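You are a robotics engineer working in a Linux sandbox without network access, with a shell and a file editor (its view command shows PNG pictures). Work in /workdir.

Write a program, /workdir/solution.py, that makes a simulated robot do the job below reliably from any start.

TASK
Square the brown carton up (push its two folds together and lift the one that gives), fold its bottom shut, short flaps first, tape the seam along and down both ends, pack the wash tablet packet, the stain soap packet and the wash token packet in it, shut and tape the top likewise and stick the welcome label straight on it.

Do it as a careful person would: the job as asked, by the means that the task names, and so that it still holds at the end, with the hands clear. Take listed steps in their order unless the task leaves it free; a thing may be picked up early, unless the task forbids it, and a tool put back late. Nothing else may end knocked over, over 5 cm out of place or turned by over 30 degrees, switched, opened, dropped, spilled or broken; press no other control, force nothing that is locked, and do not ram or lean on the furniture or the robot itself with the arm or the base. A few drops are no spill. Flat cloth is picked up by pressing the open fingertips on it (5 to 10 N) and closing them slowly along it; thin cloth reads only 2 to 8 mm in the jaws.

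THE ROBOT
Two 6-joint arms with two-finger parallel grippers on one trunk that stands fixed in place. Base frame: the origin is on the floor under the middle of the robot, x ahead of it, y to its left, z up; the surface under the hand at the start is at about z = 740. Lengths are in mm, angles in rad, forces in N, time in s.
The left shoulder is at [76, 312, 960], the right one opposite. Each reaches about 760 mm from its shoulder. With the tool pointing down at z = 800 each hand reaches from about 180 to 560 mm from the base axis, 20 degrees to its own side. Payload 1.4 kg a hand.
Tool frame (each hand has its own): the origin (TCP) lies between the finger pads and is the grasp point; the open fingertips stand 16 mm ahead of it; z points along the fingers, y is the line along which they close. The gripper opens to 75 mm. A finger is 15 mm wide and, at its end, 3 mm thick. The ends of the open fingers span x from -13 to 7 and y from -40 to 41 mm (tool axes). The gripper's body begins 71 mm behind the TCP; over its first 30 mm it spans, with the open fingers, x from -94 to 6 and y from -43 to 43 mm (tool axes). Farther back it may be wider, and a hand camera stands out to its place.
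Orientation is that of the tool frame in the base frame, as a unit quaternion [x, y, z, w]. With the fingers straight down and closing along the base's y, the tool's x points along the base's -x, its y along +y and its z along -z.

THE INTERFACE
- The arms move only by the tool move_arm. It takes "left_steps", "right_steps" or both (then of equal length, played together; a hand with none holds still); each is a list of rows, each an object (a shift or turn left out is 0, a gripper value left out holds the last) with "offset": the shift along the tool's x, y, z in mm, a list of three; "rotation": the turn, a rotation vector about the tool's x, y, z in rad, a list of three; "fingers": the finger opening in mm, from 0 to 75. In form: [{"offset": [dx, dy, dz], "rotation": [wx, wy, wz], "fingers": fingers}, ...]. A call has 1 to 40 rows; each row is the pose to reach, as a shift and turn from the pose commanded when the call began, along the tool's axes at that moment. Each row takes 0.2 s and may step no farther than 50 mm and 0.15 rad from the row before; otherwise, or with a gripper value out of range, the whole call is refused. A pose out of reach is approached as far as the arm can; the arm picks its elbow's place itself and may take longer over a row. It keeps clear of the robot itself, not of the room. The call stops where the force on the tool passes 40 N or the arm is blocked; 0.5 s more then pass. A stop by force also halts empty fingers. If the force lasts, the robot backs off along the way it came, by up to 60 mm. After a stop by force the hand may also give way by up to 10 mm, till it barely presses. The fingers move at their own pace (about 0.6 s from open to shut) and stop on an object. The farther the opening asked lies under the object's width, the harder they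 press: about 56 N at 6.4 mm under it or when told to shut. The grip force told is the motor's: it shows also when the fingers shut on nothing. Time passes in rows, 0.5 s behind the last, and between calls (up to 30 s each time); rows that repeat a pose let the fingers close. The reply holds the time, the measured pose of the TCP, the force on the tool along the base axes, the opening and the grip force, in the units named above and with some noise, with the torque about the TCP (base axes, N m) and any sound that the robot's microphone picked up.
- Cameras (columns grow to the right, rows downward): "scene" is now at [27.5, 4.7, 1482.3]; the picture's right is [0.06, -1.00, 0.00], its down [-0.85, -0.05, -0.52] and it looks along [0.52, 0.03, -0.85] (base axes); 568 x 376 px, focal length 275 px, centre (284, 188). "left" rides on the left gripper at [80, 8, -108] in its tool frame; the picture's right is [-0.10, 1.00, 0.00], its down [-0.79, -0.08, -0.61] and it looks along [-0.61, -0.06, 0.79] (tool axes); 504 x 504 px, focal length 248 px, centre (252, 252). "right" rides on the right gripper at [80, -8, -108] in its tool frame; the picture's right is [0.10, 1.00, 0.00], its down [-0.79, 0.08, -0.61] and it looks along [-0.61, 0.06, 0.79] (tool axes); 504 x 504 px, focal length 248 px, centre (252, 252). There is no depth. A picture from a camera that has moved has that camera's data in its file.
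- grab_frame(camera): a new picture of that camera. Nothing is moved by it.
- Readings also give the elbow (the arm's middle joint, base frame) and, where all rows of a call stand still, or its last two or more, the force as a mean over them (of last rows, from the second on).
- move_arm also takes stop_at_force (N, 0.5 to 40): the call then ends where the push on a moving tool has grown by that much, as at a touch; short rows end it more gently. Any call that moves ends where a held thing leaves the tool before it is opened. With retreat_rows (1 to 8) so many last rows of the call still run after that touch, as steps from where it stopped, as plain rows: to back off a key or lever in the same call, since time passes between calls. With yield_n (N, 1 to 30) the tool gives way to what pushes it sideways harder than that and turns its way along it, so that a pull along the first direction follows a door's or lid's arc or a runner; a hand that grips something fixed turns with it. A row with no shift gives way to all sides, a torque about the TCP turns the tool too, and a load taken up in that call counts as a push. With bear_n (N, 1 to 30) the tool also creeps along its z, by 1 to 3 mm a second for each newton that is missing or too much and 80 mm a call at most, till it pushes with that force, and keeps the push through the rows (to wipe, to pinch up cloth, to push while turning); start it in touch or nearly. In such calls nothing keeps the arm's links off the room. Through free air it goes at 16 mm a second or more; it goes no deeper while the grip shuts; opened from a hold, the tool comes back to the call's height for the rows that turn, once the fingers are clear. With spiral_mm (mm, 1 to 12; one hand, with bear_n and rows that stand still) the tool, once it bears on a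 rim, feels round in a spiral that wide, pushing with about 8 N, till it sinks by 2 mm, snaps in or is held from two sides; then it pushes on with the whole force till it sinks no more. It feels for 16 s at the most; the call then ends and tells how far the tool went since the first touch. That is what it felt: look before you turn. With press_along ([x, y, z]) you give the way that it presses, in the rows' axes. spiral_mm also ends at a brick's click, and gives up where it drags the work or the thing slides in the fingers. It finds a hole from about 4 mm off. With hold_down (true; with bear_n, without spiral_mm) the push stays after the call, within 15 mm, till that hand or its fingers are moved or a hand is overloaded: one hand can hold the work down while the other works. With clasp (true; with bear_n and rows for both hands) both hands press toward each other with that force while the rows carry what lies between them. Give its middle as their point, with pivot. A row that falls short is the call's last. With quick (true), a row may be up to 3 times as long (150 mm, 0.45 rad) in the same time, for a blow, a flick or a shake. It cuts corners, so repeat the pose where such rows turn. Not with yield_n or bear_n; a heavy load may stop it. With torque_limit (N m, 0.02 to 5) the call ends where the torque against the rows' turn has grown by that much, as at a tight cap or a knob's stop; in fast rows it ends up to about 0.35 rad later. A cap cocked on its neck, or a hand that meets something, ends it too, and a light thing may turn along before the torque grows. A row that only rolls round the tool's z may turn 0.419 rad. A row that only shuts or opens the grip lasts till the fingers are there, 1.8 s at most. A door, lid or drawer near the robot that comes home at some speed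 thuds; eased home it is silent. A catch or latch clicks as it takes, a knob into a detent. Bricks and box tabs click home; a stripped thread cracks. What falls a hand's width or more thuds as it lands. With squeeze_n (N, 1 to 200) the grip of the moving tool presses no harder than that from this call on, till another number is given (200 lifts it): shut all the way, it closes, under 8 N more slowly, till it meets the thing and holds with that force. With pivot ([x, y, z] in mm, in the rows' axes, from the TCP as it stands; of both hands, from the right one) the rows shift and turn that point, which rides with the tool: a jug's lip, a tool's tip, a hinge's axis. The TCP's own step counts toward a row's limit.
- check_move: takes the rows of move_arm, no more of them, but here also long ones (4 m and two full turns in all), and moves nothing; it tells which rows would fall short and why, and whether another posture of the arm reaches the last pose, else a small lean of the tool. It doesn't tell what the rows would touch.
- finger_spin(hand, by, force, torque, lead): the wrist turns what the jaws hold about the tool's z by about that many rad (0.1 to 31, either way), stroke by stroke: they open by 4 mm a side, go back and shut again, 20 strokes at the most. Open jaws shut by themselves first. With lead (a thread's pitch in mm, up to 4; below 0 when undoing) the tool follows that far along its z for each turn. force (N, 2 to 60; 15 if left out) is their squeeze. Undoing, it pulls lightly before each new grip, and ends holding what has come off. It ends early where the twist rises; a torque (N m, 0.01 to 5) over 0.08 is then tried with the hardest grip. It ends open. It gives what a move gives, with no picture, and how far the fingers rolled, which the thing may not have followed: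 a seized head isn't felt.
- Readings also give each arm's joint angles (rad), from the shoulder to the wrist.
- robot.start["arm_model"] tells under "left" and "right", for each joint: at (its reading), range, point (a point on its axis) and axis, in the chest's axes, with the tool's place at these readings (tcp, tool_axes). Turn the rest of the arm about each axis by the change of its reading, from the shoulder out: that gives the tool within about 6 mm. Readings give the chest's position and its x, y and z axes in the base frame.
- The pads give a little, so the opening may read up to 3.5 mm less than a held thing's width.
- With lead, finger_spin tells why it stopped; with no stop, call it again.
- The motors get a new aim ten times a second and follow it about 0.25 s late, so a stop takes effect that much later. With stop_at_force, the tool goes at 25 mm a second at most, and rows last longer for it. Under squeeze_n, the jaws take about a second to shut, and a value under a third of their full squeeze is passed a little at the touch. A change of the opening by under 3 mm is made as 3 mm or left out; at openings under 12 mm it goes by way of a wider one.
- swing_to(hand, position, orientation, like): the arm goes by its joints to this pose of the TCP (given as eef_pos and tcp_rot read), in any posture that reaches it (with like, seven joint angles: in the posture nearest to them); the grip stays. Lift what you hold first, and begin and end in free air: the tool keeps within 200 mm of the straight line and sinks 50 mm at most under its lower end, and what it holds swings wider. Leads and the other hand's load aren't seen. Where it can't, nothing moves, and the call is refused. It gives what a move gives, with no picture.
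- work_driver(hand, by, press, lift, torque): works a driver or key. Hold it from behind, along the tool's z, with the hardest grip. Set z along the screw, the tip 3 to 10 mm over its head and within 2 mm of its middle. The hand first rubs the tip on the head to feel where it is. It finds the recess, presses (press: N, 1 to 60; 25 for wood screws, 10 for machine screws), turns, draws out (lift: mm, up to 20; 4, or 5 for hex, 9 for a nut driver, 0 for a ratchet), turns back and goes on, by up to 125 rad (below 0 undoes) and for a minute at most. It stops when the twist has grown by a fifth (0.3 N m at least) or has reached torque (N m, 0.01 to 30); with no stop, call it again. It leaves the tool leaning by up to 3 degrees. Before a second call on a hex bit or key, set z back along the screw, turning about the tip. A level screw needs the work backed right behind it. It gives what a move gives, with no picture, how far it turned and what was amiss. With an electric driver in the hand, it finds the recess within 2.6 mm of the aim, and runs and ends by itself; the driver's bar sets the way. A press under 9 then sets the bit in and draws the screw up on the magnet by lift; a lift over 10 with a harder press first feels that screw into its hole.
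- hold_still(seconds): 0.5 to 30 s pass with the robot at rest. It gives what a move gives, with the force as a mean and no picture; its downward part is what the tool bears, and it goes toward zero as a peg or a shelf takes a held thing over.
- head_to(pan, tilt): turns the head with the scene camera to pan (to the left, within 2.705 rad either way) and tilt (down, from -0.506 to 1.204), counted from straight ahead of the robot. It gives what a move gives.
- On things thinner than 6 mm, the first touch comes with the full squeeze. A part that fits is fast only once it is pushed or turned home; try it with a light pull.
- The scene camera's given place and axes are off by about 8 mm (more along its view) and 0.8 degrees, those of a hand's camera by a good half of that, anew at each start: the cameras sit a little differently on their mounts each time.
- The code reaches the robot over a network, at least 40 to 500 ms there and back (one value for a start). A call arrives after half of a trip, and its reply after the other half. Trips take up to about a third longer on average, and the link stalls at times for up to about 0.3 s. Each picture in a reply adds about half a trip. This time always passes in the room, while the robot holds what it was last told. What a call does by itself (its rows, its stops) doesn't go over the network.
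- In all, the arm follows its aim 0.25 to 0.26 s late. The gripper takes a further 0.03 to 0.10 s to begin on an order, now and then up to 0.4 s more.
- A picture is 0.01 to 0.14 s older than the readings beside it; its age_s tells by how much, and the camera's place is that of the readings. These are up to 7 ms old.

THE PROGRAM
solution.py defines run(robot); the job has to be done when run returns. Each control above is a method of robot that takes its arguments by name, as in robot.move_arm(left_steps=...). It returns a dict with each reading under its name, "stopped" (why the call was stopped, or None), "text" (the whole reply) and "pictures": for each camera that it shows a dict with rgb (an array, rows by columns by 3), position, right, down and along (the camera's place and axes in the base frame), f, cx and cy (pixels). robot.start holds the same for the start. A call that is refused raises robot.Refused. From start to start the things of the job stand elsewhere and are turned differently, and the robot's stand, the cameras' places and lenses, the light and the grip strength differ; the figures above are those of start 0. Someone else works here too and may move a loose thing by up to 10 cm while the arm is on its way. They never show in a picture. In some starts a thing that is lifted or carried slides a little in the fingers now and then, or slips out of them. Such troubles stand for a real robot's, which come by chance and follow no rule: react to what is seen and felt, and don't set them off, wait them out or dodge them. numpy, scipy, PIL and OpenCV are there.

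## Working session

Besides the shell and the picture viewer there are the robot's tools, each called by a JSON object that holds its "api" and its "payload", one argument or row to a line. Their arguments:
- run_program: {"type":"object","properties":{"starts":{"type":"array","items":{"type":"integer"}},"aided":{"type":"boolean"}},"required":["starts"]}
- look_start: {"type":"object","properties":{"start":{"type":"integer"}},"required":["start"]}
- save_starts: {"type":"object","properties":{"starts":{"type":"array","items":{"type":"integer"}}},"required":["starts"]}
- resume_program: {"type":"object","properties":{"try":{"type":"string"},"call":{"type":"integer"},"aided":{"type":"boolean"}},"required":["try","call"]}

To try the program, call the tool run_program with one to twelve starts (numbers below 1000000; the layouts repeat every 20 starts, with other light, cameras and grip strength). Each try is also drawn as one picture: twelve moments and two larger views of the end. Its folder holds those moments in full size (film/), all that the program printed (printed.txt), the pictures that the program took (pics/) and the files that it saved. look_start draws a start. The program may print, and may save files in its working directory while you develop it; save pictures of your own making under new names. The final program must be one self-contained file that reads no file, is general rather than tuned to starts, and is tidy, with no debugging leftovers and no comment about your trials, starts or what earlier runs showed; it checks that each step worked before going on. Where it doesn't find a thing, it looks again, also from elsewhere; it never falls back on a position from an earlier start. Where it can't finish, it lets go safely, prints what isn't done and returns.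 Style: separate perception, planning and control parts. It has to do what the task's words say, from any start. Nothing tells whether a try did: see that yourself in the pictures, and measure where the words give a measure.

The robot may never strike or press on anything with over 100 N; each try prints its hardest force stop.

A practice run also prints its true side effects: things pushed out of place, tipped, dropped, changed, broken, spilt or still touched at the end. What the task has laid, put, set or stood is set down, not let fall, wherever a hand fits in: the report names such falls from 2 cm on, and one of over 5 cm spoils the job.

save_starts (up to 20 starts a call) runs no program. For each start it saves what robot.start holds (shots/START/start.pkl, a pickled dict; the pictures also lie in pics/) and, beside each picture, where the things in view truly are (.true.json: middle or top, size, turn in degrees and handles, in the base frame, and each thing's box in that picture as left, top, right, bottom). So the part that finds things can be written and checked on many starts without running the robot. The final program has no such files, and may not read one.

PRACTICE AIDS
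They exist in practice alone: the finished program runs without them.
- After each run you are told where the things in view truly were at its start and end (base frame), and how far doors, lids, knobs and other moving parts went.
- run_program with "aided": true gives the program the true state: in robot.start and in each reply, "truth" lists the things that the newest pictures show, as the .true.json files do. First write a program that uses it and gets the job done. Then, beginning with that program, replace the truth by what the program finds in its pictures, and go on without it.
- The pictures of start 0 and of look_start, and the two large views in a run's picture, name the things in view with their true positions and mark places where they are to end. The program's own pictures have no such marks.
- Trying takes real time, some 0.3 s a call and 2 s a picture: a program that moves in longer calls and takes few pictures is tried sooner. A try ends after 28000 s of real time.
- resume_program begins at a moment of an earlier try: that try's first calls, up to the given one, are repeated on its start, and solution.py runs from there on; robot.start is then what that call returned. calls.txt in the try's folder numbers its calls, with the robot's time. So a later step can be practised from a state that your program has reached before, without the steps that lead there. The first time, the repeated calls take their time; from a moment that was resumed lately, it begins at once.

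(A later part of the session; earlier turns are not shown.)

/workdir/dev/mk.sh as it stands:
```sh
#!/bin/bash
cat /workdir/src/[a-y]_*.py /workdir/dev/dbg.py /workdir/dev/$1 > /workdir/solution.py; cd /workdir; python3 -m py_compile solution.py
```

```bash
cd /workdir/dev; ls; wc -l ../src/*.py; cat go.sh ov.sh l.sh
```

```text
base.py
c1.py
crop.py
d.sh
dbg.py
e1.py
e2.py
ed.py
extra.py
g1.py
g2.py
ge.sh
go.sh
k
k1.py
k2.py
l.sh
last.sh
lay.py
mk.sh
mont.py
old
ov.sh
p1.py
p2.py
p3.py
p4.py
pv.py
r.sh
sq_stats.py
steps.bak
steps.txt
t.py
t9.py
t_as.py
t_cal.py
t_cl.py
t_fg.py
t_fl.py
t_fl2.py
t_g4.py
t_g5.py
t_g6.py
t_g7.py
t_g8.py
t_gap.py
t_gap2.py
t_gap3.py
t_gg.py
t_gun.py
t_gun2.py
t_gun3.py
t_in.py
t_lb.py
t_lb2.py
t_lf.py
t_lf2.py
t_lo.py
t_rg.py
t_sg.py
t_st.py
t_tip.py
v1.py
v2.py
v3.py
v4.py
v5.py
v6.py
v7.py
v8.py
v9.py
x0.py
x1.py
   147 ../src/a_geometry.py
   131 ../src/b_arm.py
   145 ../src/c_things.py
   181 ../src/d_outlines.py
    72 ../src/e_calibration.py
   213 ../src/f_finders.py
    67 ../src/g_checks.py
   255 ../src/h_planning.py
   315 ../src/i_moves.py
   132 ../src/j_stations.py
   181 ../src/m_control.py
    78 ../src/n_stroke.py
   116 ../src/p_eyes.py
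   124 ../src/r_job.py
   373 ../src/s_carton.py
    61 ../src/t_packets.py
    99 ../src/u_tape.py
    93 ../src/v_label.py
    78 ../src/w_run.py
  2861 total
#!/bin/bash
# go.sh [number of steps] [experiment file]: development build
cd /workdir/dev; (cat extra.py $2; echo "STOP[0]=${1:-None}") > x0.py; ./mk.sh x0.py
#!/bin/bash
# ov.sh run starts...: short overview
R=$1; shift
for s in "$@"; do echo "--- $s"; W=110 ./l.sh "RAISE|HALT .*reach|HALT .*block|FAIL|GRIP|LOST|STEP shift_shut|STEP slide|STEP lift_fold|STEP drag|STEP true_up|==== STEP (turn|stick|tape)" ${R}_start$s | sed 's/STEP //; s/GRIP \[[^]]*\]/G/; s/==== /=/; s/ #[0-9]*//' | paste -s | tr -s ' \t' ' ' | cut -c1-${C:-900}; done
#!/bin/bash
# l.sh [regex] [run glob]: log of the latest run
R=$(ls -d /workdir/runs/${2:-*} | tail -1); grep -E "${1:-.}" $R/log.txt | grep -v -E '^\s+[~^]+$' | cut -c1-${W:-190}; cp $R/film.png /tmp/f.png
```

```bash
cd /workdir/src; cat v_label.py w_run.py
```

```text
class LabelWork(CartonWork):
    """Putting the label on the shut carton."""
    roll = None             # of the right hand about its fingers, from the feeder to the carton
    deeper = 0.0            # by how much the fingers reach farther for the label, after they have missed it
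    label_place = None      # on the carton, once the label has been laid there

    def stick_label(self):
        if self.label_place is None or self.label_on_feeder():
            if not self.right.holding:
                spot, self.roll = labelling_spot(self.arms, self.carton, self.scene)
                for _ in range(5):
                    pose = self.scene.poses[self.carton]
                    if not np.less(gap_between(pose, nearest_like(spot, pose)), (20, 0.1)).all():
                        self.shift_shut(spot)
                self.peel_label(self.roll)
            self.lay_label(self.roll)
        self.smooth_label()

    def label_spot(self, pose, roll):
        return label_spot(self.arms, pose @ self.carton.middle(), roll, self.around(self.carton))[1]

    def peel_label(self, roll):
        """Pinch the label's end, led by the hand's own camera, and draw it off the feeder."""
        control, arm = self.control, self.right
        path = self.approach(LABEL, lambda pose: self.ways([peeling_move(arm, roll)], pose, LABEL), 34)[arm]
        label = self.scene.poses[LABEL]
        path = shift(0, self.deeper, 0) @ inv(label) @ path
        for pose in path[:2]:
            control.follow({arm: label @ pose}, 8)
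            seen = sighted(control.view(arm), FEEDER, label)
            label = label if seen is None else seen
            control.settle({arm: label @ pose}, 1.2)
        control.follow({arm: [control.aim(arm)] * 5}, fingers={arm: (34, 6)}, squeeze_n=200)
        control.grip([arm], 0)
        if arm.width > 1.5:
            control.grip([arm], 34)
            self.deeper -= 6
            raise Trouble("the fingers have caught the feeder")
        control.follow({arm: label @ path[2:]}, 8)
        arm.holding, arm.grip = PEELED, label_pinch(BITE - LABEL.size[1] / 2, 0, -DROOP, roll)
        if self.label_on_feeder():
            arm.holding, self.deeper = None, self.deeper + 5
            raise Trouble("the label has stayed on its feeder")

    def label_on_feeder(self):
        self.eyes.stand_back(rest_pose)
        points = carry(self.scene.poses[LABEL], [(x, y, 0) for x in np.linspace(-30, 30, 7) for y in np.linspace(-20, 50, 8)])
        return colour_share([self.control.view()], points, ["white"]) > 0.5

    def lay_label(self, roll):
        """Lay the label on the carton, and pin it there with the left hand while the right one lets go."""
        carton, control, (left, right) = self.carton, self.control, self.arms
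        path = self.approach(carton, lambda pose: self.ways([laying_move(right, roll)], self.label_spot(pose, roll), carton), None)[right]
        spot = self.label_spot(self.scene.poses[carton], roll)
        pin = pinning_move(left).path(spot, self.around(carton), letting_go(right, path))
        control.settle({right: path[0]})
        right.holding, self.label_place = None, inv(self.scene.poses[carton]) @ spot
        control.follow({right: control.corrected(right, path[1])}, 6)
        control.follow({right: path[2:6]}, 5)
        control.travel(left, pin[0], 0)
        control.follow({left: dabs(left, pin[1:-1], 7)[:-1]}, 14)
        control.follow({right: shift(0, 0, 5) @ path[5]}, 3, fingers={right: (0, 12)})
        control.follow({right: path[6]}, 5)
        control.lift([left], 45)

    def find_label(self):
        """The label's pose on the carton."""
        carton, scene = self.carton, self.scene
        self.eyes.locate(carton)
        spot = scene.poses[carton] @ self.label_place
        found = find(self.eyes.views, PEELED, scene.table, scene.outlines([carton]), spot)
        if found is None or gap_between(found[0], spot)[0] > 60:
            raise Trouble("the label is not on the carton")
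        return found[0]

    def smooth_label(self):
        """Press the whole label down, from its middle outward, and see that it lies straight."""
        arm, control = self.left, self.control
        spots = [(x, y, 0) for x in (0, -26, 26) for y in np.linspace(49, -49, 7)]
        path = dabbing_move(arm, spots).path(self.find_label(), self.around(self.carton), arm.other.balls())
        control.travel(arm, path[0], 0)
        control.follow({arm: np.r_[dabs(arm, path[1:-1], 7), path[-1:]]}, 14)
        askew = wrap(yaw_of(self.find_label()) - yaw_of(self.scene.poses[self.carton]), np.pi / 2)
        if abs(askew) > 8 * DEG:
            print("The label lies %.0f degrees askew." % abs(askew / DEG))


def dabs(arm, poses, force):
    """Commands that press the fingertips down at one pose after the other."""
    above, pressed = shift(0, 0, 12) @ poses, arm.pressing(poses, -force * EZ)
    return np.stack([above, above, pressed, pressed, pressed, above], 1).reshape(-1, 4, 4)


class Job(PacketWork, TapeWork, LabelWork):
    """The steps in their order. Each checks its result and can be begun again after trouble."""

    def steps(self):
        packing = [("pack the " + packet.name, functools.partial(self.pack, packet)) for packet in PACKETS]
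        return [("find the things", self.eyes.survey), ("make room", self.make_room),
                ("square the carton up", self.square_up), ("stand the carton up", self.stand_up),
                ("fold the bottom shut", self.fold_shut), ("tape the bottom", self.tape_seam),
                ("turn the carton over", self.turn_over), *packing,
                ("fold the top shut", self.fold_shut), ("tape the top", self.tape_seam),
                ("put the tape gun back", self.return_gun), ("stick the label on", self.stick_label)]

    def make_room(self):
        self.stations = Stations(self.scene, self.arms, self.carton)
        self.clear_packets()

    def attempt(self, name, step):
        """Do a step, beginning it again after trouble. Returns whether it is done."""
        for again in range(4):
            try:
                if again:
                    self.recover()
                if self.stations and set(self.eyes.review()) & set(PACKETS):
                    self.clear_packets()
                step()
                return True
            except Exception as trouble:
                print("Trouble (%s): %s." % (name, trouble))
        return False

    def let_go(self):
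        """Get the hands off the work and put down what they hold, but for the peeled label. Returns what they have lost."""
        control, lost = self.control, []
        for arm in self.arms:
            if arm.emptied():
                lost.append(arm.holding)
                arm.holding = None
            if clearance(arm.balls(), self.scene.blocks()) < 15:
                control.ease_off(arm, None if arm.holding else {arm: max(arm.width, 20)})
        for arm in self.arms:
            if arm.holding not in (None, PEELED):
                with contextlib.suppress(Trouble):
                    control.travel(arm.other, rest_pose(arm.other))
                self.put_back(arm)
        return lost

    def recover(self):
        """Free the hands and look for the things again."""
        for thing in self.let_go():
            try:
                self.eyes.locate(thing)
            except Trouble:
                if thing is GUN:        # a packet may have fallen into the carton
                    raise
        if self.stations:
            pose = self.eyes.locate(self.carton)
            if self.carton.shape[[2, 4]].min() > 45 * DEG and not seam_taped(self.eyes.views, pose @ self.carton.middle()):
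                for arm in self.arms:
                    self.gauge_long_flap(arm)

    def withdraw(self):
        """Leave the hands empty and clear of everything."""
        for action in (self.let_go, functools.partial(self.eyes.stand_back, rest_pose, OPEN)):
            try:
                action()
            except Exception as trouble:
                print("Trouble (clear the hands): %s." % trouble)


def run(robot):
    job = Job(robot)
    steps = job.steps()
    while steps and job.attempt(*steps[0]):
        del steps[0]
    job.withdraw()
    print("Not done: %s." % ", ".join(name for name, _ in steps) if steps else "Done.")
```

```bash
cd /workdir/src; cat i_moves.py m_control.py
```

```text
# ======================================================================================================================
# Planning: the hands' paths in each step
#
# They are given in a frame of the work whose x points away from the robot and whose z points up.
# ======================================================================================================================

PACKING_DEPTH = 17.0
ACROSS = turn(EZ, np.pi / 2)        # that frame, from the frame of a carton whose seam runs from left to right
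GROUND = Block(shift(0, 0, -50), (2000, 2000, 100))


def grid(*axes):
    """All combinations of some lists of numbers, as one column (ways x 1) for each list."""
    return [column.reshape(-1, 1) for column in np.meshgrid(*[np.asarray(a, float) for a in axes], indexing="ij")]


def reaching(arm, x, y, z, lean=0.0, pitch=0.0, roll=0.0):
    """Tool poses with the fingertips at x, z and y toward the hand's own side.

    The hand leans out to that side and back toward the robot, and rolls about its fingers; angles are in degrees.
    """
    return (shift(x, arm.side * np.asarray(y), z) @ turn(EY, -np.asarray(pitch) * DEG) @ turn(EX, -arm.side * np.asarray(lean) * DEG)
            @ DOWN @ turn(EZ, arm.side * np.asarray(roll) * DEG) @ inv(TIP))


def hovering(paths, first=60.0, last=None):
    """Paths that begin, and may end, some way above."""
    ends = [shift(0, 0, last) @ paths[..., -1:, :, :]] if last else []
    return np.concatenate([shift(0, 0, first) @ paths[..., :1, :, :], paths] + ends, -3)


def packet_grips(packet, tilts, leans=(0,), alongs=(0,), depth=22.0):
    """Ways of holding a packet by its long sides, in its own frame, and their costs."""
    tilt, lean, along, flip = (column[:, 0] for column in grid(tilts, leans, alongs, [0, 180]))
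    tips = shift(along, 0, packet.size[2] / 2 - depth) @ turn(EY, -tilt * DEG) @ turn(EX, lean * DEG)
    return turn(EZ, flip * DEG) @ tips @ DOWN @ inv(TIP), np.abs(tilt - tilts[0]) / 150 + np.abs(lean) / 40


def gun_grip(slant, backward):
    """The tool in the gun's frame. Only a hand that holds the gun backward can lead it through the stroke."""
    return frame([-50, -16, -6], np.array([np.sin(slant * DEG), 0, -np.cos(slant * DEG)]), EX if backward else -EX)


def carrying_move(arm, thing, route):
    """Take a packet or the gun and carry it just above the table along a route."""
    if thing is GUN:
        slants = np.array([15, 0, 30, 45, -15])
        grips, cost = np.array([gun_grip(slant, False) for slant in slants]), np.abs(slants - 10) / 150
    else:
        grips, cost = packet_grips(thing, [0, -15, 15, -30, 30, -45, 45], [0, -10, 10])
    return Move(arm, hovering(route @ grips[:, None], 60, 60), cost, thing.opening, room=10)


def picking_move(arm, packet):
    """Take a packet from straight above, high up, so that the fingers will find room beside the others in the carton."""
    grips, cost = packet_grips(packet, [0], depth=PACKING_DEPTH)
    return Move(arm, hovering(grips[:, None], 70), cost, packet.opening, room=10)


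def packing_move(arm, packet):
    """Lower a packet into the carton, whose seam runs from left to right.

    The hand fits only in the middle, and the short flaps will sweep the ends. So the first packet is pushed to the near
    wall afterwards, the second goes beyond it with the hand leaning, and the small one goes on the second.
    """
    x, under, pitch = {TABLETS: (0, 0, 0), SOAP: (27, 0, 15), TOKENS: (22, SOAP.size[2], 9)}[packet]
    low = FLOOR + under + packet.size[2] - PACKING_DEPTH + packet.width / 2 * np.sin(pitch * DEG)
    early = grid([0, 10, 20])[0] * [1, 0.3, 0, 0]
    z = np.array([LONG_HINGE + FLAP + 32, LONG_HINGE + 10, low + 30, low])
    paths = reaching(arm, x * np.array([0.7, 0.7, 0.9, 1]), 0, z, early, pitch + early / 2, 90)
    return Move(arm, paths, early[:, 0] / 100, packet.width + 9).within(ACROSS)


def stowing_move(arm):
    """Push the first packet, with shut fingers, from the middle of the carton to its near wall."""
    above = TABLETS.size[2] + 14
    x, z, pitch = np.array([[0, above, 0], [48, above, 15], [48, 17, 15], [-14, 17, 4], [0, 22, 4]]).T
    return Move(arm, reaching(arm, x, 0, FLOOR + z, 0, pitch, 90)[None]).within(ACROSS)


def dragging_move(arm, packet, route):
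    """Press on a packet that is too far to grip, near its trailing edge so that it does not tip, and draw it along a route."""
    back = unit(place(route[0]) - place(route[-1]))
    edge = np.min((packet.size[:2] / 2 - 5) / (np.abs(back @ route[0][:3, :2]) + 1e-6))
    hands, tilts = orientations(-EZ, 70 * DEG)
    spots = shift(place(route) + np.array([edge, edge / 2])[:, None, None, None] * back + packet.size[2] / 2 * EZ)
    return Move(arm, hovering(spots @ hands[:, None] @ inv(TIP), 40, 40), tilts / 2 + [[0], [0.8]], room=8)


def flat_sliding_moves(arms, route):
    """Both hands press on the flat carton, far apart, and slide it along a route; one pair of moves for each pair of spots."""
    pairs, middle = [], inv(route[len(route) // 2])
    for spot, back in itertools.product([(150, 0), (140, 85), (140, -85), (0, 100), (70, 100), (-70, 100)], (0, 50, -50)):
        spots = np.array([spot + (0,), np.negative(spot + (0,))]) - back * middle[:3, 0] + [0, 0, 10]
        spots = spots[np.argsort(-spots @ middle[:3, 1])]
        if (np.abs(spots[:, :2]) < [165, 108]).all() and (spots[0] - spots[1]) @ middle[:3, 1] > 150:
            pitch, lean = grid([-5, 10, 25, 40], [0, 15, 30])
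            pairs.append([Move(arm, hovering(shift(carry(route, spot)) @ reaching(arm, 0, 0, 0, lean, pitch), 50, 50),
                               (np.abs(pitch - 5) + lean)[:, 0] / 200 + (170 - np.linalg.norm(spots[0] - spots[1]) / 2) / 100)
                          for arm, spot in zip(arms, spots)])
    return pairs


def squaring_angles(corner):
    """The angles (rad) between the walls through which the carton is taken; it springs back from the last to about square."""
    angles = np.array([15, 30, 45, 60, 75, 90, 103, 115, 126]) * DEG
    return np.r_[corner, angles[angles > corner + 7 * DEG]]


def squaring_moves(arms, corner=2 * DEG):
    """The hands touch the table beside the carton; then the left one bars one fold, and the right one takes the other round."""
    a, half = np.r_[corner, squaring_angles(corner)], (LONG + SHORT * np.cos(corner)) / 2
    pitch, x = grid([0, 10, 20], [0, -20])
    lean, cost = np.interp(np.r_[0, a], [45 * DEG, 105 * DEG], [40, 55]), (pitch / 100 - x / 200)[:, 0]
    apart = np.r_[16, 16, 2 + 0 * a[1:]]
    barring = half + apart, 0 * lean
    rising = LONG - half + apart + np.r_[SHORT, SHORT * np.cos(a) + 3 * np.sin(a)], np.r_[0, (SHORT + 2) * np.sin(a) - 2]
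    return [Move(arm, hovering(reaching(arm, x, y, z, lean, pitch)), cost).within(ACROSS) for arm, (y, z) in zip(arms, (barring, rising))]


TIPPING = np.array([0, 0, 10, 20, 30, 45, 60, 75, 90]) * DEG


def tipped(tube, start, goal):
    """Poses of the lying tube while it tips over its far edge and is brought to a goal."""
    reach, height = LONG_HINGE + FLAP, place(tube.middle())[2]
    rolled = shift(0, reach, 0) @ turn(EX, -TIPPING) @ shift(0, -reach, 0)
    home = np.clip(TIPPING / (45 * DEG) - 1, 0, 1)
    return blend(start, goal @ shift(0, -reach - height, 0), home) @ shift(0, 0, 4 * np.sin(np.pi * home)) @ rolled


def tipping_move(arm, tube, poses):
    """Take the near upper flap of the lying tube between the jaws and carry it through those poses.

    The hand comes down on it at a slope, and keeps that slope until the rising flap lies along its fingers.
    """
    x, tilt, roll, slope = grid([-50, -25, 0, 25, 50], np.arange(-50, 51, 10), [0, 180], [20, 30, 45])
    corner = tube.shape[0]
    flap = poses @ shift(SHORT / 2 * np.cos(corner) + x, 11 - LONG_HINGE - FLAP, 1.5 * BOARD + SHORT * np.sin(corner))
    hands = flap @ turn(EX, np.pi / 2 - np.maximum(slope * DEG - TIPPING, 0)) @ turn(EY, tilt * DEG) @ DOWN @ turn(EZ, roll * DEG)
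    paths = hands @ shift(0, 0, np.r_[-55, np.full(len(TIPPING) - 1, -5)])
    paths = np.concatenate([paths, shift(0, 0, 55) @ paths[:, -1:]], 1)
    return Move(arm, paths, (np.abs(x) / 200 + 0.5 * (1 - np.cos(tilt * DEG)) + (slope - 20) / 80)[:, 0], 44)


class Clasp:
    """Holding the carton between both hands, by the walls that face left and right, and taking it from start to goal.

    On the way it may spin about the line between the hands, its near side going up; that line then goes through its
    centre of gravity, which lies toward the open flaps.
    """

    def __init__(self, carton, start, goal, spin=0.0):
        quarter = turn(EZ, -np.round(yaw_of(start if spin else blend(start, goal, 0.5)) / (np.pi / 2)) * np.pi / 2)
        half = (LONG if abs(quarter[0, 1]) > 0.5 else SHORT) / 2 + BOARD
        axis = carry(inv(quarter), place(carton.middle())) + carry(turn(EY, -spin), (14 if spin else 20) * EZ)
        u = np.r_[0, np.linspace(0, 1, 3 + int(abs(spin) / 0.4)), 1]
        balls = carry_balls(turn(EY, spin * u) @ shift(-axis) @ inv(quarter), carton.balls())
        lift = -balls[..., 2].min(1)
        lift[1:-1] = np.minimum(lift[1:-1] + 55, lift.max() + 24) if spin else lift[1:-1] + 6
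        axes = blend(start, goal, u) @ quarter @ shift(axis[0] * (1 - u), 0, lift)
        order = np.r_[0, 0, np.arange(len(u)), -1, -1]
        self.axes = shift(0, 0, np.r_[45, np.zeros(len(u) + 2), 45]) @ axes[order]
        self.apart, self.spins = half + np.r_[36, 26, 0 * u, 26, 36], spin * u[order]
        self.swept = np.concatenate([carry_balls(T, b) for T, b in zip(axes, balls)])

    def paths(self, arm, roll, tilt, toward):
        """A hand's paths, by its roll, its tilt off the wall's normal and the way of that tilt (degrees; 0 is up)."""
        slant = turn(EY, -toward * DEG) @ turn(EX, arm.side * tilt * DEG) @ turn(EY, toward * DEG)
        hands = slant @ turn(EY, roll * DEG + self.spins) @ turn(EX, -arm.side * np.pi / 2) @ DOWN @ inv(TIP)
        return self.axes @ shift(0, arm.side * self.apart, 0) @ hands

    def holding_move(self, arm):
        """Shut fingertips hold on a wall if they meet it nearly square."""
        roll, tilt, toward = grid(np.arange(-180, 180, 15), [11, 7, 14], [-30, 0, 30, 60, 90])
        return Move(arm, self.paths(arm, roll, tilt, toward), 0.25 * (tilt[:, 0] > 11), room=10)

    def shoving_move(self, arm):
        """Slanting fingertips slip on a wall, but two of them, far apart, can push it and turn it."""
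        tilt, toward = grid([50, 40, 60, 30, 70], [0, 15, 30, 45, -15])
        return Move(arm, self.paths(arm, 90 - toward, tilt, toward), 0.75 + (np.abs(tilt - 50) + np.abs(toward))[:, 0] / 300, OPEN, room=10)


def truing_moves(arms, route, corners):
    """Each hand holds an upright short flap by its edge; along a route they turn the end walls through some angles."""
    tilt, = grid(np.arange(-40, 41, 10))
    grips = turn(EZ, np.pi / 2 - corners) @ turn(EY, tilt * DEG) @ DOWN
    edges = [route @ ACROSS @ shift(0, arm.side * (LONG + BOARD) / 2, ON_FLAPS + SHORT_HINGE + FLAP - 10) for arm in arms]
    return [Move(arm, hovering(edge @ grips, 55, 55), 0.5 * (1 - np.cos(tilt[:, 0] * DEG)), 40) for arm, edge in zip(arms, edges)]


def short_flap_moves(arms):
    """One open finger of each hand pushes a short flap in and down; then the jaws can press it against its wall."""
    inset, z = np.array([[-55, 75], [-50, 56], [-22, 54], [0, 46], [13, 26], [18, 0], [18, -28]]).T
    pitch, = grid([0, 6])
    return [Move(arm, reaching(arm, -42 + pitch / 2, LONG / 2 - inset, SHORT_HINGE + z, 0, pitch), pitch[:, 0] / 20, 60).within(ACROSS)
            for arm in arms]


def flap_carrying_move(arm, carton, route):
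    """Hold an upright long flap by its edge and take the carton along a route."""
    side, x, tilt, roll = (column[:, 0] for column in grid([-1, 1], [0, -30, 30], np.arange(-50, 51, 10), [0, 180]))
    grips = shift(x, side * (SHORT + BOARD) / 2, LONG_HINGE + FLAP - 10) @ turn(EY, tilt * DEG) @ DOWN @ turn(EZ, roll * DEG)
    paths = hovering(route @ carton.middle() @ grips[:, None], 55, 55)
    return Move(arm, paths, 0.5 * (1 - np.cos(tilt * DEG)) + np.abs(x) / 300, 40)


def long_flap_moves(arm):
    """With the seam pointing away from the robot: one hand bends its long flap deep in, the other backs the far wall."""
    y, z, lean = np.array([[60, 55, 5], [16, 50, 5], [-25, 44, 10], [-44, 25, 15], [-51, 0, 20]]).T
    half = (SHORT + BOARD) / 2
    pitch, more = grid([5, 15, 25], [0, 8])
    push = Move(arm, reaching(arm, 0, half + y, LONG_HINGE + z, lean + more, pitch, 90), (np.abs(pitch - 15) + more)[:, 0] / 100)
    pitch, lean = grid([0, 10, 20, 30], [50, 40])
    back = reaching(arm.other, 0, half + 3 + np.array([28, 0]), LONG_HINGE - 12, lean, pitch)
    return [push, Move(arm.other, back, (np.abs(pitch - 10) + 50 - lean)[:, 0] / 100)]


# The lane of the tape has its origin on the middle of the seam and its x along the stroke, toward the robot.
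LANE = shift(0, 0, LONG_HINGE + 2) @ turn(EZ, np.pi)
END = LONG / 2 + BOARD + ROLLER_RADIUS      # the roller's middle when it lies on an end wall
ROLLING_FORCE, HOLDING_FORCE = 6.0, 20.0    # tape sticks from about 4 N on; the carton must not slide under that
START_DEPTH, CUT_DEPTH = 33.0, 42.0         # how far down the ends the roller goes; the tape reaches a little farther
STROKE = np.array([[-END - 25, 22, 92], [-END, -START_DEPTH, 95], [-END, 0, 90], [-100, 12, 88], [-40, 12, 62], [50, 12, 46], [112, 12, 40],
                   [END + 9, -16, 38], [END, -CUT_DEPTH, 38], [END, -CUT_DEPTH, 54], [END + 30, -38, 54]])    # along, up, slope of the handle


def wielding_move(arm):
    """Take the gun in the grip for taping."""
    return Move(arm, hovering(gun_grip(0, True)[None, None], 70), 0.0, GUN.opening, room=10)


def gun_in_lane(along, up, slope):
    """The gun with its roller at a place of the lane and its handle rising ahead at a slope (degrees)."""
    upright = frame(np.zeros(3), EY, -EX)
    return shift(along, 0, up) @ turn(EY, -np.asarray(slope) * DEG) @ upright @ shift(-ROLLER)


def on_top(along):
    """The gun's place in the lane when its roller is so far along the top."""
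    return along, ROLLER_RADIUS, np.interp(along, *STROKE[3:7, [0, 2]].T)


def taping_moves(arms):
    """The right hand's stroke, and the left hand's holds meanwhile: astride the seam, beside it and behind the gun."""
    top, (left, right), grip = LANE[2, 3], arms, gun_grip(0, True)
    stroke, over_top, down_end = (Move(right, LANE @ gun_in_lane(*np.transpose(places))[None] @ grip, 0.0, 22, carry_balls(inv(grip), GUN.hull()))
                                  for places in (STROKE, [on_top(along) for along in range(-90, 111, 40)], STROKE[-5:]))
    pitch, = grid([18, 12, 25])
    astride = Move(left, reaching(left, -50, 0, top + np.array([75, 0]), 0, pitch), np.abs(pitch[:, 0] - 18) / 100, 60)
    pitch, lean = grid([0, 15, 30], [40, 50])
    beside = Move(left, reaching(left, 0, 60, top + np.array([40, 0]), lean, pitch), (np.abs(pitch - 15) + lean - 40)[:, 0] / 200,
                  meanwhile=over_top, push=12)
    x, y, pitch, lean, roll = grid([0, 30], [8, 30], [0, 15, 30], [0, 15, 30], [-90, -45, 0, 45, 90])
    behind = Move(left, reaching(left, x, y, top + np.array([40, 0]), lean, pitch, roll), (y / 2 + pitch + lean + np.abs(roll) / 5)[:, 0] / 150,
                  room=18, meanwhile=down_end, push=HOLDING_FORCE)
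    return [stroke, astride, beside, behind]


BITE, DROOP = 16.0, 14.0        # how much of the label goes between the fingers, and by how many degrees the rest hangs down
ROLLS = (90, -90)


def label_pinch(y, z, slope, roll):
    """The tool in the label's frame: it points along the label, down at a slope (degrees), with one finger over the other."""
    return shift(0, y, z) @ ACROSS @ turn(EY, (slope - 90) * DEG) @ DOWN @ turn(EZ, roll * DEG) @ inv(TIP)


def peeling_move(arm, roll):
    """Pinch the end of the label that hangs over its feeder, and draw the label off."""
    slope, = grid(np.arange(15, 56, 5))
    pinch = label_pinch(BITE - LABEL.size[1] / 2, -0.3 * BITE * np.tan(slope * DEG), slope, roll)
    paths = np.concatenate([pinch @ shift(0, 0, -45), pinch, shift(0, [-5, -20], [50, 140]) @ pinch], 1)
    return Move(arm, paths, (slope[:, 0] - 15) / 80, 34, room=8)


# Where the label may go, in the carton's own frame: along the seam, on one half of the top.
LABEL_SPOTS = np.array([turn(EZ, end) @ shift(0, side * 33, LONG_HINGE + 2) @ inv(ACROSS) for end in (0, np.pi) for side in (1, -1)])


def laying_move(arm, roll):
    """Set the label's free end down and swing the hand round that end until all of it lies; then draw the finger from under it."""
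    slope, = grid([33, 40, 48])
    free, angle = LABEL.size[1] - BITE, ((slope + DROOP) * np.array([1, 1, 0.75, 0.5, 0.25, 0, 0])) * DEG
    y, z = LABEL.size[1] / 2 - free * np.cos(angle) - [0, 0, 0, 1, 2, 3, 36], free * np.sin(angle) + [30, 2, 2, 3, 4, 5, 18]
    return Move(arm, label_pinch(y, z, slope, roll), (slope[:, 0] - 33) / 60, 12, room=2)


def dabbing_move(arm, spots):
    """Press shut fingers on some spots of the label."""
    hands, tilts = orientations(-EZ, 40 * DEG, rolls=12)
    return Move(arm, hovering(shift(np.array(spots, float)) @ hands[:, None] @ inv(TIP), 45, 45), tilts / 2, room=10)


def pinning_move(arm):
    """Press the label down from its free end up to the fingers that hold it."""
    return dabbing_move(arm, [(0, 35, 0), (0, 12, 0), (0, -10, 0)])


def letting_go(arm, path):
    """The room that a hand needs at the end of its path with the label."""
    balls = np.concatenate(arm.balls(arm.joints(path[5:])))
    balls[:, 3] += np.where(balls[:, 3] > 0, 25, 5)
    return balls


def crosswise_moves(arms, stance):
    """All that is done while the seam runs from left to right."""
    return short_flap_moves(arms) + [packing_move(arms[0], packet) for packet in PACKETS if stance == "on bottom"]


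def closing_moves(arms):
    return taping_moves(arms) + long_flap_moves(arms[0]) + long_flap_moves(arms[1])


# ======================================================================================================================
# Control
# ======================================================================================================================


def in_rows(paths, step, spin):
    """Cut paths of equal length into rows no longer than a step and a spin."""
    gaps = [gap_between(path[:-1], path[1:]) for path in paths.values()]
    time = np.r_[0, np.cumsum(np.max([np.maximum(d / step, a / spin) for d, a in gaps], 0) + 1e-6)]
    long = np.flatnonzero(np.diff(time) > 1)
    corners = np.unique(np.r_[0, long, long + 1, len(time) - 1])
    ticks = np.concatenate([np.linspace(time[a], time[b], int(np.ceil(time[b] - time[a])) + 1)[1:]
                            for a, b in zip(corners, corners[1:])])
    at = np.interp(ticks, time, np.arange(len(time)))
    leg = np.minimum(at.astype(int), len(time) - 2)
    return {arm: blend(path[leg], path[leg + 1], at - leg) for arm, path in paths.items()}


class Control:
    """Moves the two arms and takes pictures. Poses are true ones; the robot is told them in its own terms."""

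    def __init__(self, robot, scene):
        self.robot, self.scene = robot, scene
        self.left, self.right = self.arms = Arm("left"), Arm("right")
        self.left.other, self.right.other = self.right, self.left
        self.nominal = {arm: Arm(arm.name) for arm in self.arms}    # the arms as the robot believes them to be
        self.scene_camera = None                                    # its true pose, once that is known
        self.unsure = set(self.arms)                                # arms whose command is known only roughly
        self.halted, self.sounds = None, []
        self.note(robot.start)
        self.told = {arm: self.read_joints(arm) for arm in self.arms}       # the postures last commanded
        for arm, nominal in self.nominal.items():
            arm.camera = nominal.camera = inv(nominal.pose(self.told[arm])) @ told_pose(robot.start["pictures"][arm.name])

    def note(self, reply):
        self.reply = reply
        self.sounds += [str(value) for key, value in reply.items() if "heard" in key or "sound" in key]
        for arm in self.arms:
            arm.q, arm.width = self.read_joints(arm), reply[arm.name + "_width"]

    def read_joints(self, arm):
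        T = shift(self.reply[arm.name + "_eef_pos"])
        T[:3, :3] = Rotation.from_quat(self.reply[arm.name + "_tcp_rot"]).as_matrix()
        return self.nominal[arm].joints(T)

    def meant(self, arm):
        """The posture that the last command should give in free air."""
        return self.told[arm] - arm.sag(self.told[arm])

    def aim(self, arm):
        return arm.pose(self.meant(arm))

    def view(self, arm=None):
        """A new picture of a hand's camera, or of the scene camera."""
        name = arm.name if arm else "scene"
        picture = self.robot.grab_frame(camera=name)["pictures"][name]
        pose = told_pose(picture) if self.scene_camera is None else self.scene_camera
        if arm:
            arm.q = self.nominal[arm].joints(told_pose(picture) @ inv(self.nominal[arm].camera))
            pose = arm.pose() @ arm.camera
        return View(picture, pose, np.concatenate([a.hiding() for a in self.arms]))

    def play(self, rows, fingers=None, **options):
        """Send rows of poses ({arm: poses}, of equal length). Returns how many were done before any halt.

        `fingers` gives for an arm an opening, or a first and a last one.
        """
        postures = {arm: arm.joints(poses) for arm, poses in rows.items()}
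        postures = {arm: within_limits(q + arm.sag(q)) for arm, q in postures.items()}
        count = len(next(iter(rows.values())))
        for first in range(0, count, 40):
            steps = {}
            for arm, q in postures.items():
                relative = inv(self.nominal[arm].pose(self.told[arm])) @ self.nominal[arm].pose(q[first:first + 40])
                steps[arm.name + "_steps"] = [dict(offset=p.tolist(), rotation=w.tolist())
                                              for p, w in zip(place(relative), rotvec(relative))]
                if fingers and arm in fingers:
                    ramp = np.linspace(*np.broadcast_to(fingers[arm], 2), count + 1)[1 + first:]
                    for row, opening in zip(steps[arm.name + "_steps"], ramp):
                        row["fingers"] = float(min(opening, OPEN))
            strain = {arm: self.told[arm] - arm.q for arm in rows}
            try:
                self.note(self.robot.move_arm(**steps, **options))
            except self.robot.Refused as refusal:
                raise Trouble("a move was refused: %s" % refusal) from None
            self.halted = self.reply["stopped"] or next(("%s: %s" % item for item in self.reply.items() if "out of reach" in item[0]), None)
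            if self.reply["stopped"]:
                self.told.update({arm: arm.q for arm in rows})
            elif self.halted:
                self.told.update({arm: arm.q + strain[arm] for arm in rows})
                self.unsure |= set(rows)
            if self.halted:
                return first + int(re.findall(r"row (\d+)", self.halted + " row 1")[0]) - 1
            self.told.update({arm: q[first:first + 40][-1] for arm, q in postures.items()})
        return count

    def follow(self, paths, step=20.0, spin=0.1, fingers=None, **options):
        """Go straight from pose to pose ({arm: pose or poses}), the hands in step with each other."""
        for _ in range(8):
            rows = in_rows({arm: np.r_[self.aim(arm)[None], np.reshape(path, (-1, 4, 4))] for arm, path in paths.items()}, step, spin)
            done = self.play(rows, fingers, **options)
            if not self.halted or "stop_at_force" in options:
                return
            if "left the tool" not in self.halted or any(arm.holding for arm in paths):
                break
            paths = {arm: poses[done:] for arm, poses in rows.items()}      # empty fingers that brush card can seem to lose it
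            fingers = fingers and {arm: np.ravel(opening)[-1] for arm, opening in fingers.items()}
        raise Trouble("a move ended early: " + self.halted)

    def grip(self, arms, opening, **options):
        self.play({arm: self.aim(arm)[None] for arm in arms}, dict.fromkeys(arms, opening), **options)

    def lift(self, arms, by=50.0):
        """Stop pressing and go straight up."""
        self.follow({arm: shift(0, 0, np.array([6, by])) @ arm.pose() for arm in arms}, 12)

    def ease_off(self, arm, fingers=None):
        """Stop pressing and draw a hand back a little, as far as that can be done."""
        back = shift(0, 0, 20) @ arm.pose() @ shift(0, 0, -25)
        self.play(in_rows({arm: np.array([self.aim(arm), arm.pose()])}, 10, 0.1), fingers)
        self.play(in_rows({arm: np.array([self.aim(arm), back])}, 10, 0.1))

    def restate(self, arm):
        """Tell a hand in free air its pose outright, if a call that fell short has left its command in doubt."""
        if arm in self.unsure:
            q = within_limits(self.told[arm], 0.05)
            self.told[arm], T = q, self.nominal[arm].pose(q)
            with contextlib.suppress(self.robot.Refused):
                self.note(self.robot.swing_to(hand=arm.name, position=place(T).tolist(), like=np.insert(q, 2, 0).tolist(),
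                                              orientation=Rotation.from_matrix(T[:3, :3]).as_quat().tolist()))
                self.unsure.discard(arm)

    def travel(self, arm, goal, opening=None, without=(), step=40.0):
        """Bring a hand to a pose through free air, round whatever is in the way."""
        q = arm.joints(goal)
        if joint_margin(q) < -0.02:
            raise Trouble("a place is out of the %s hand's reach" % arm.name)
        hand = arm.hand_balls() if opening is None else np.r_[arm.hand_balls(max(opening, arm.width)), finger_balls(min(opening, arm.width))]
        for room in (22, 35, 50):
            self.restate(arm)
            way = route(arm, arm.q, q, hand, self.scene.blocks(without), arm.other.hiding(), room)
            postures = [np.linspace(a, b, int(np.abs(b - a).max() / 0.05) + 2)[1:] for a, b in zip(way, way[1:])]
            try:
                return self.follow({arm: arm.pose(np.concatenate(postures))}, step, 0.13 * step / 40, None if opening is None else {arm: opening})
            except Trouble:
                if room == 50 or "out of reach" not in (self.halted or ""):
                    raise

    def corrected(self, arm, goal, gain=1.0):
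        """The command that should bring a hand to a pose under the load that it bears now."""
        return arm.pose(within_limits(self.meant(arm) + gain * (arm.joints(goal) - arm.q)))

    def settle(self, goals, within=1.5):
        """Take up the sag and friction of the joints, so that the hands reach the given poses."""
        for _ in range(3):
            if all(np.linalg.norm(place(T @ TIP) - arm.tip()) < within for arm, T in goals.items()):
                break
            self.follow({arm: self.corrected(arm, T) for arm, T in goals.items()})


class Contact:
    """Leads a tool point from pose to pose while it bears on something, and learns what the stiffness model misses."""

    def __init__(self, arm, point=place(TIP)):
        self.arm, self.point = arm, point
        self.trim, self.goal, self.normal = np.zeros(6), None, None

    def at(self):
        return carry(self.arm.pose(), self.point)

    def command(self, goal, force=np.zeros(3)):
        arm, q = self.arm, self.arm.joints(goal)
        self.goal, self.normal = goal, unit(force + 1e-9) * np.any(force)
        return arm.pose(q + arm.strain(q, force, self.point) + self.trim)

    def learn(self, gain=0.6):
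        """Trim the next commands by what the last one has missed, except in the direction of the force."""
        along = self.normal * ((self.at() - carry(self.goal, self.point)) @ self.normal)
        self.trim = np.clip(self.trim + gain * (self.arm.joints(shift(along) @ self.goal) - self.arm.q), -0.12, 0.12)
```

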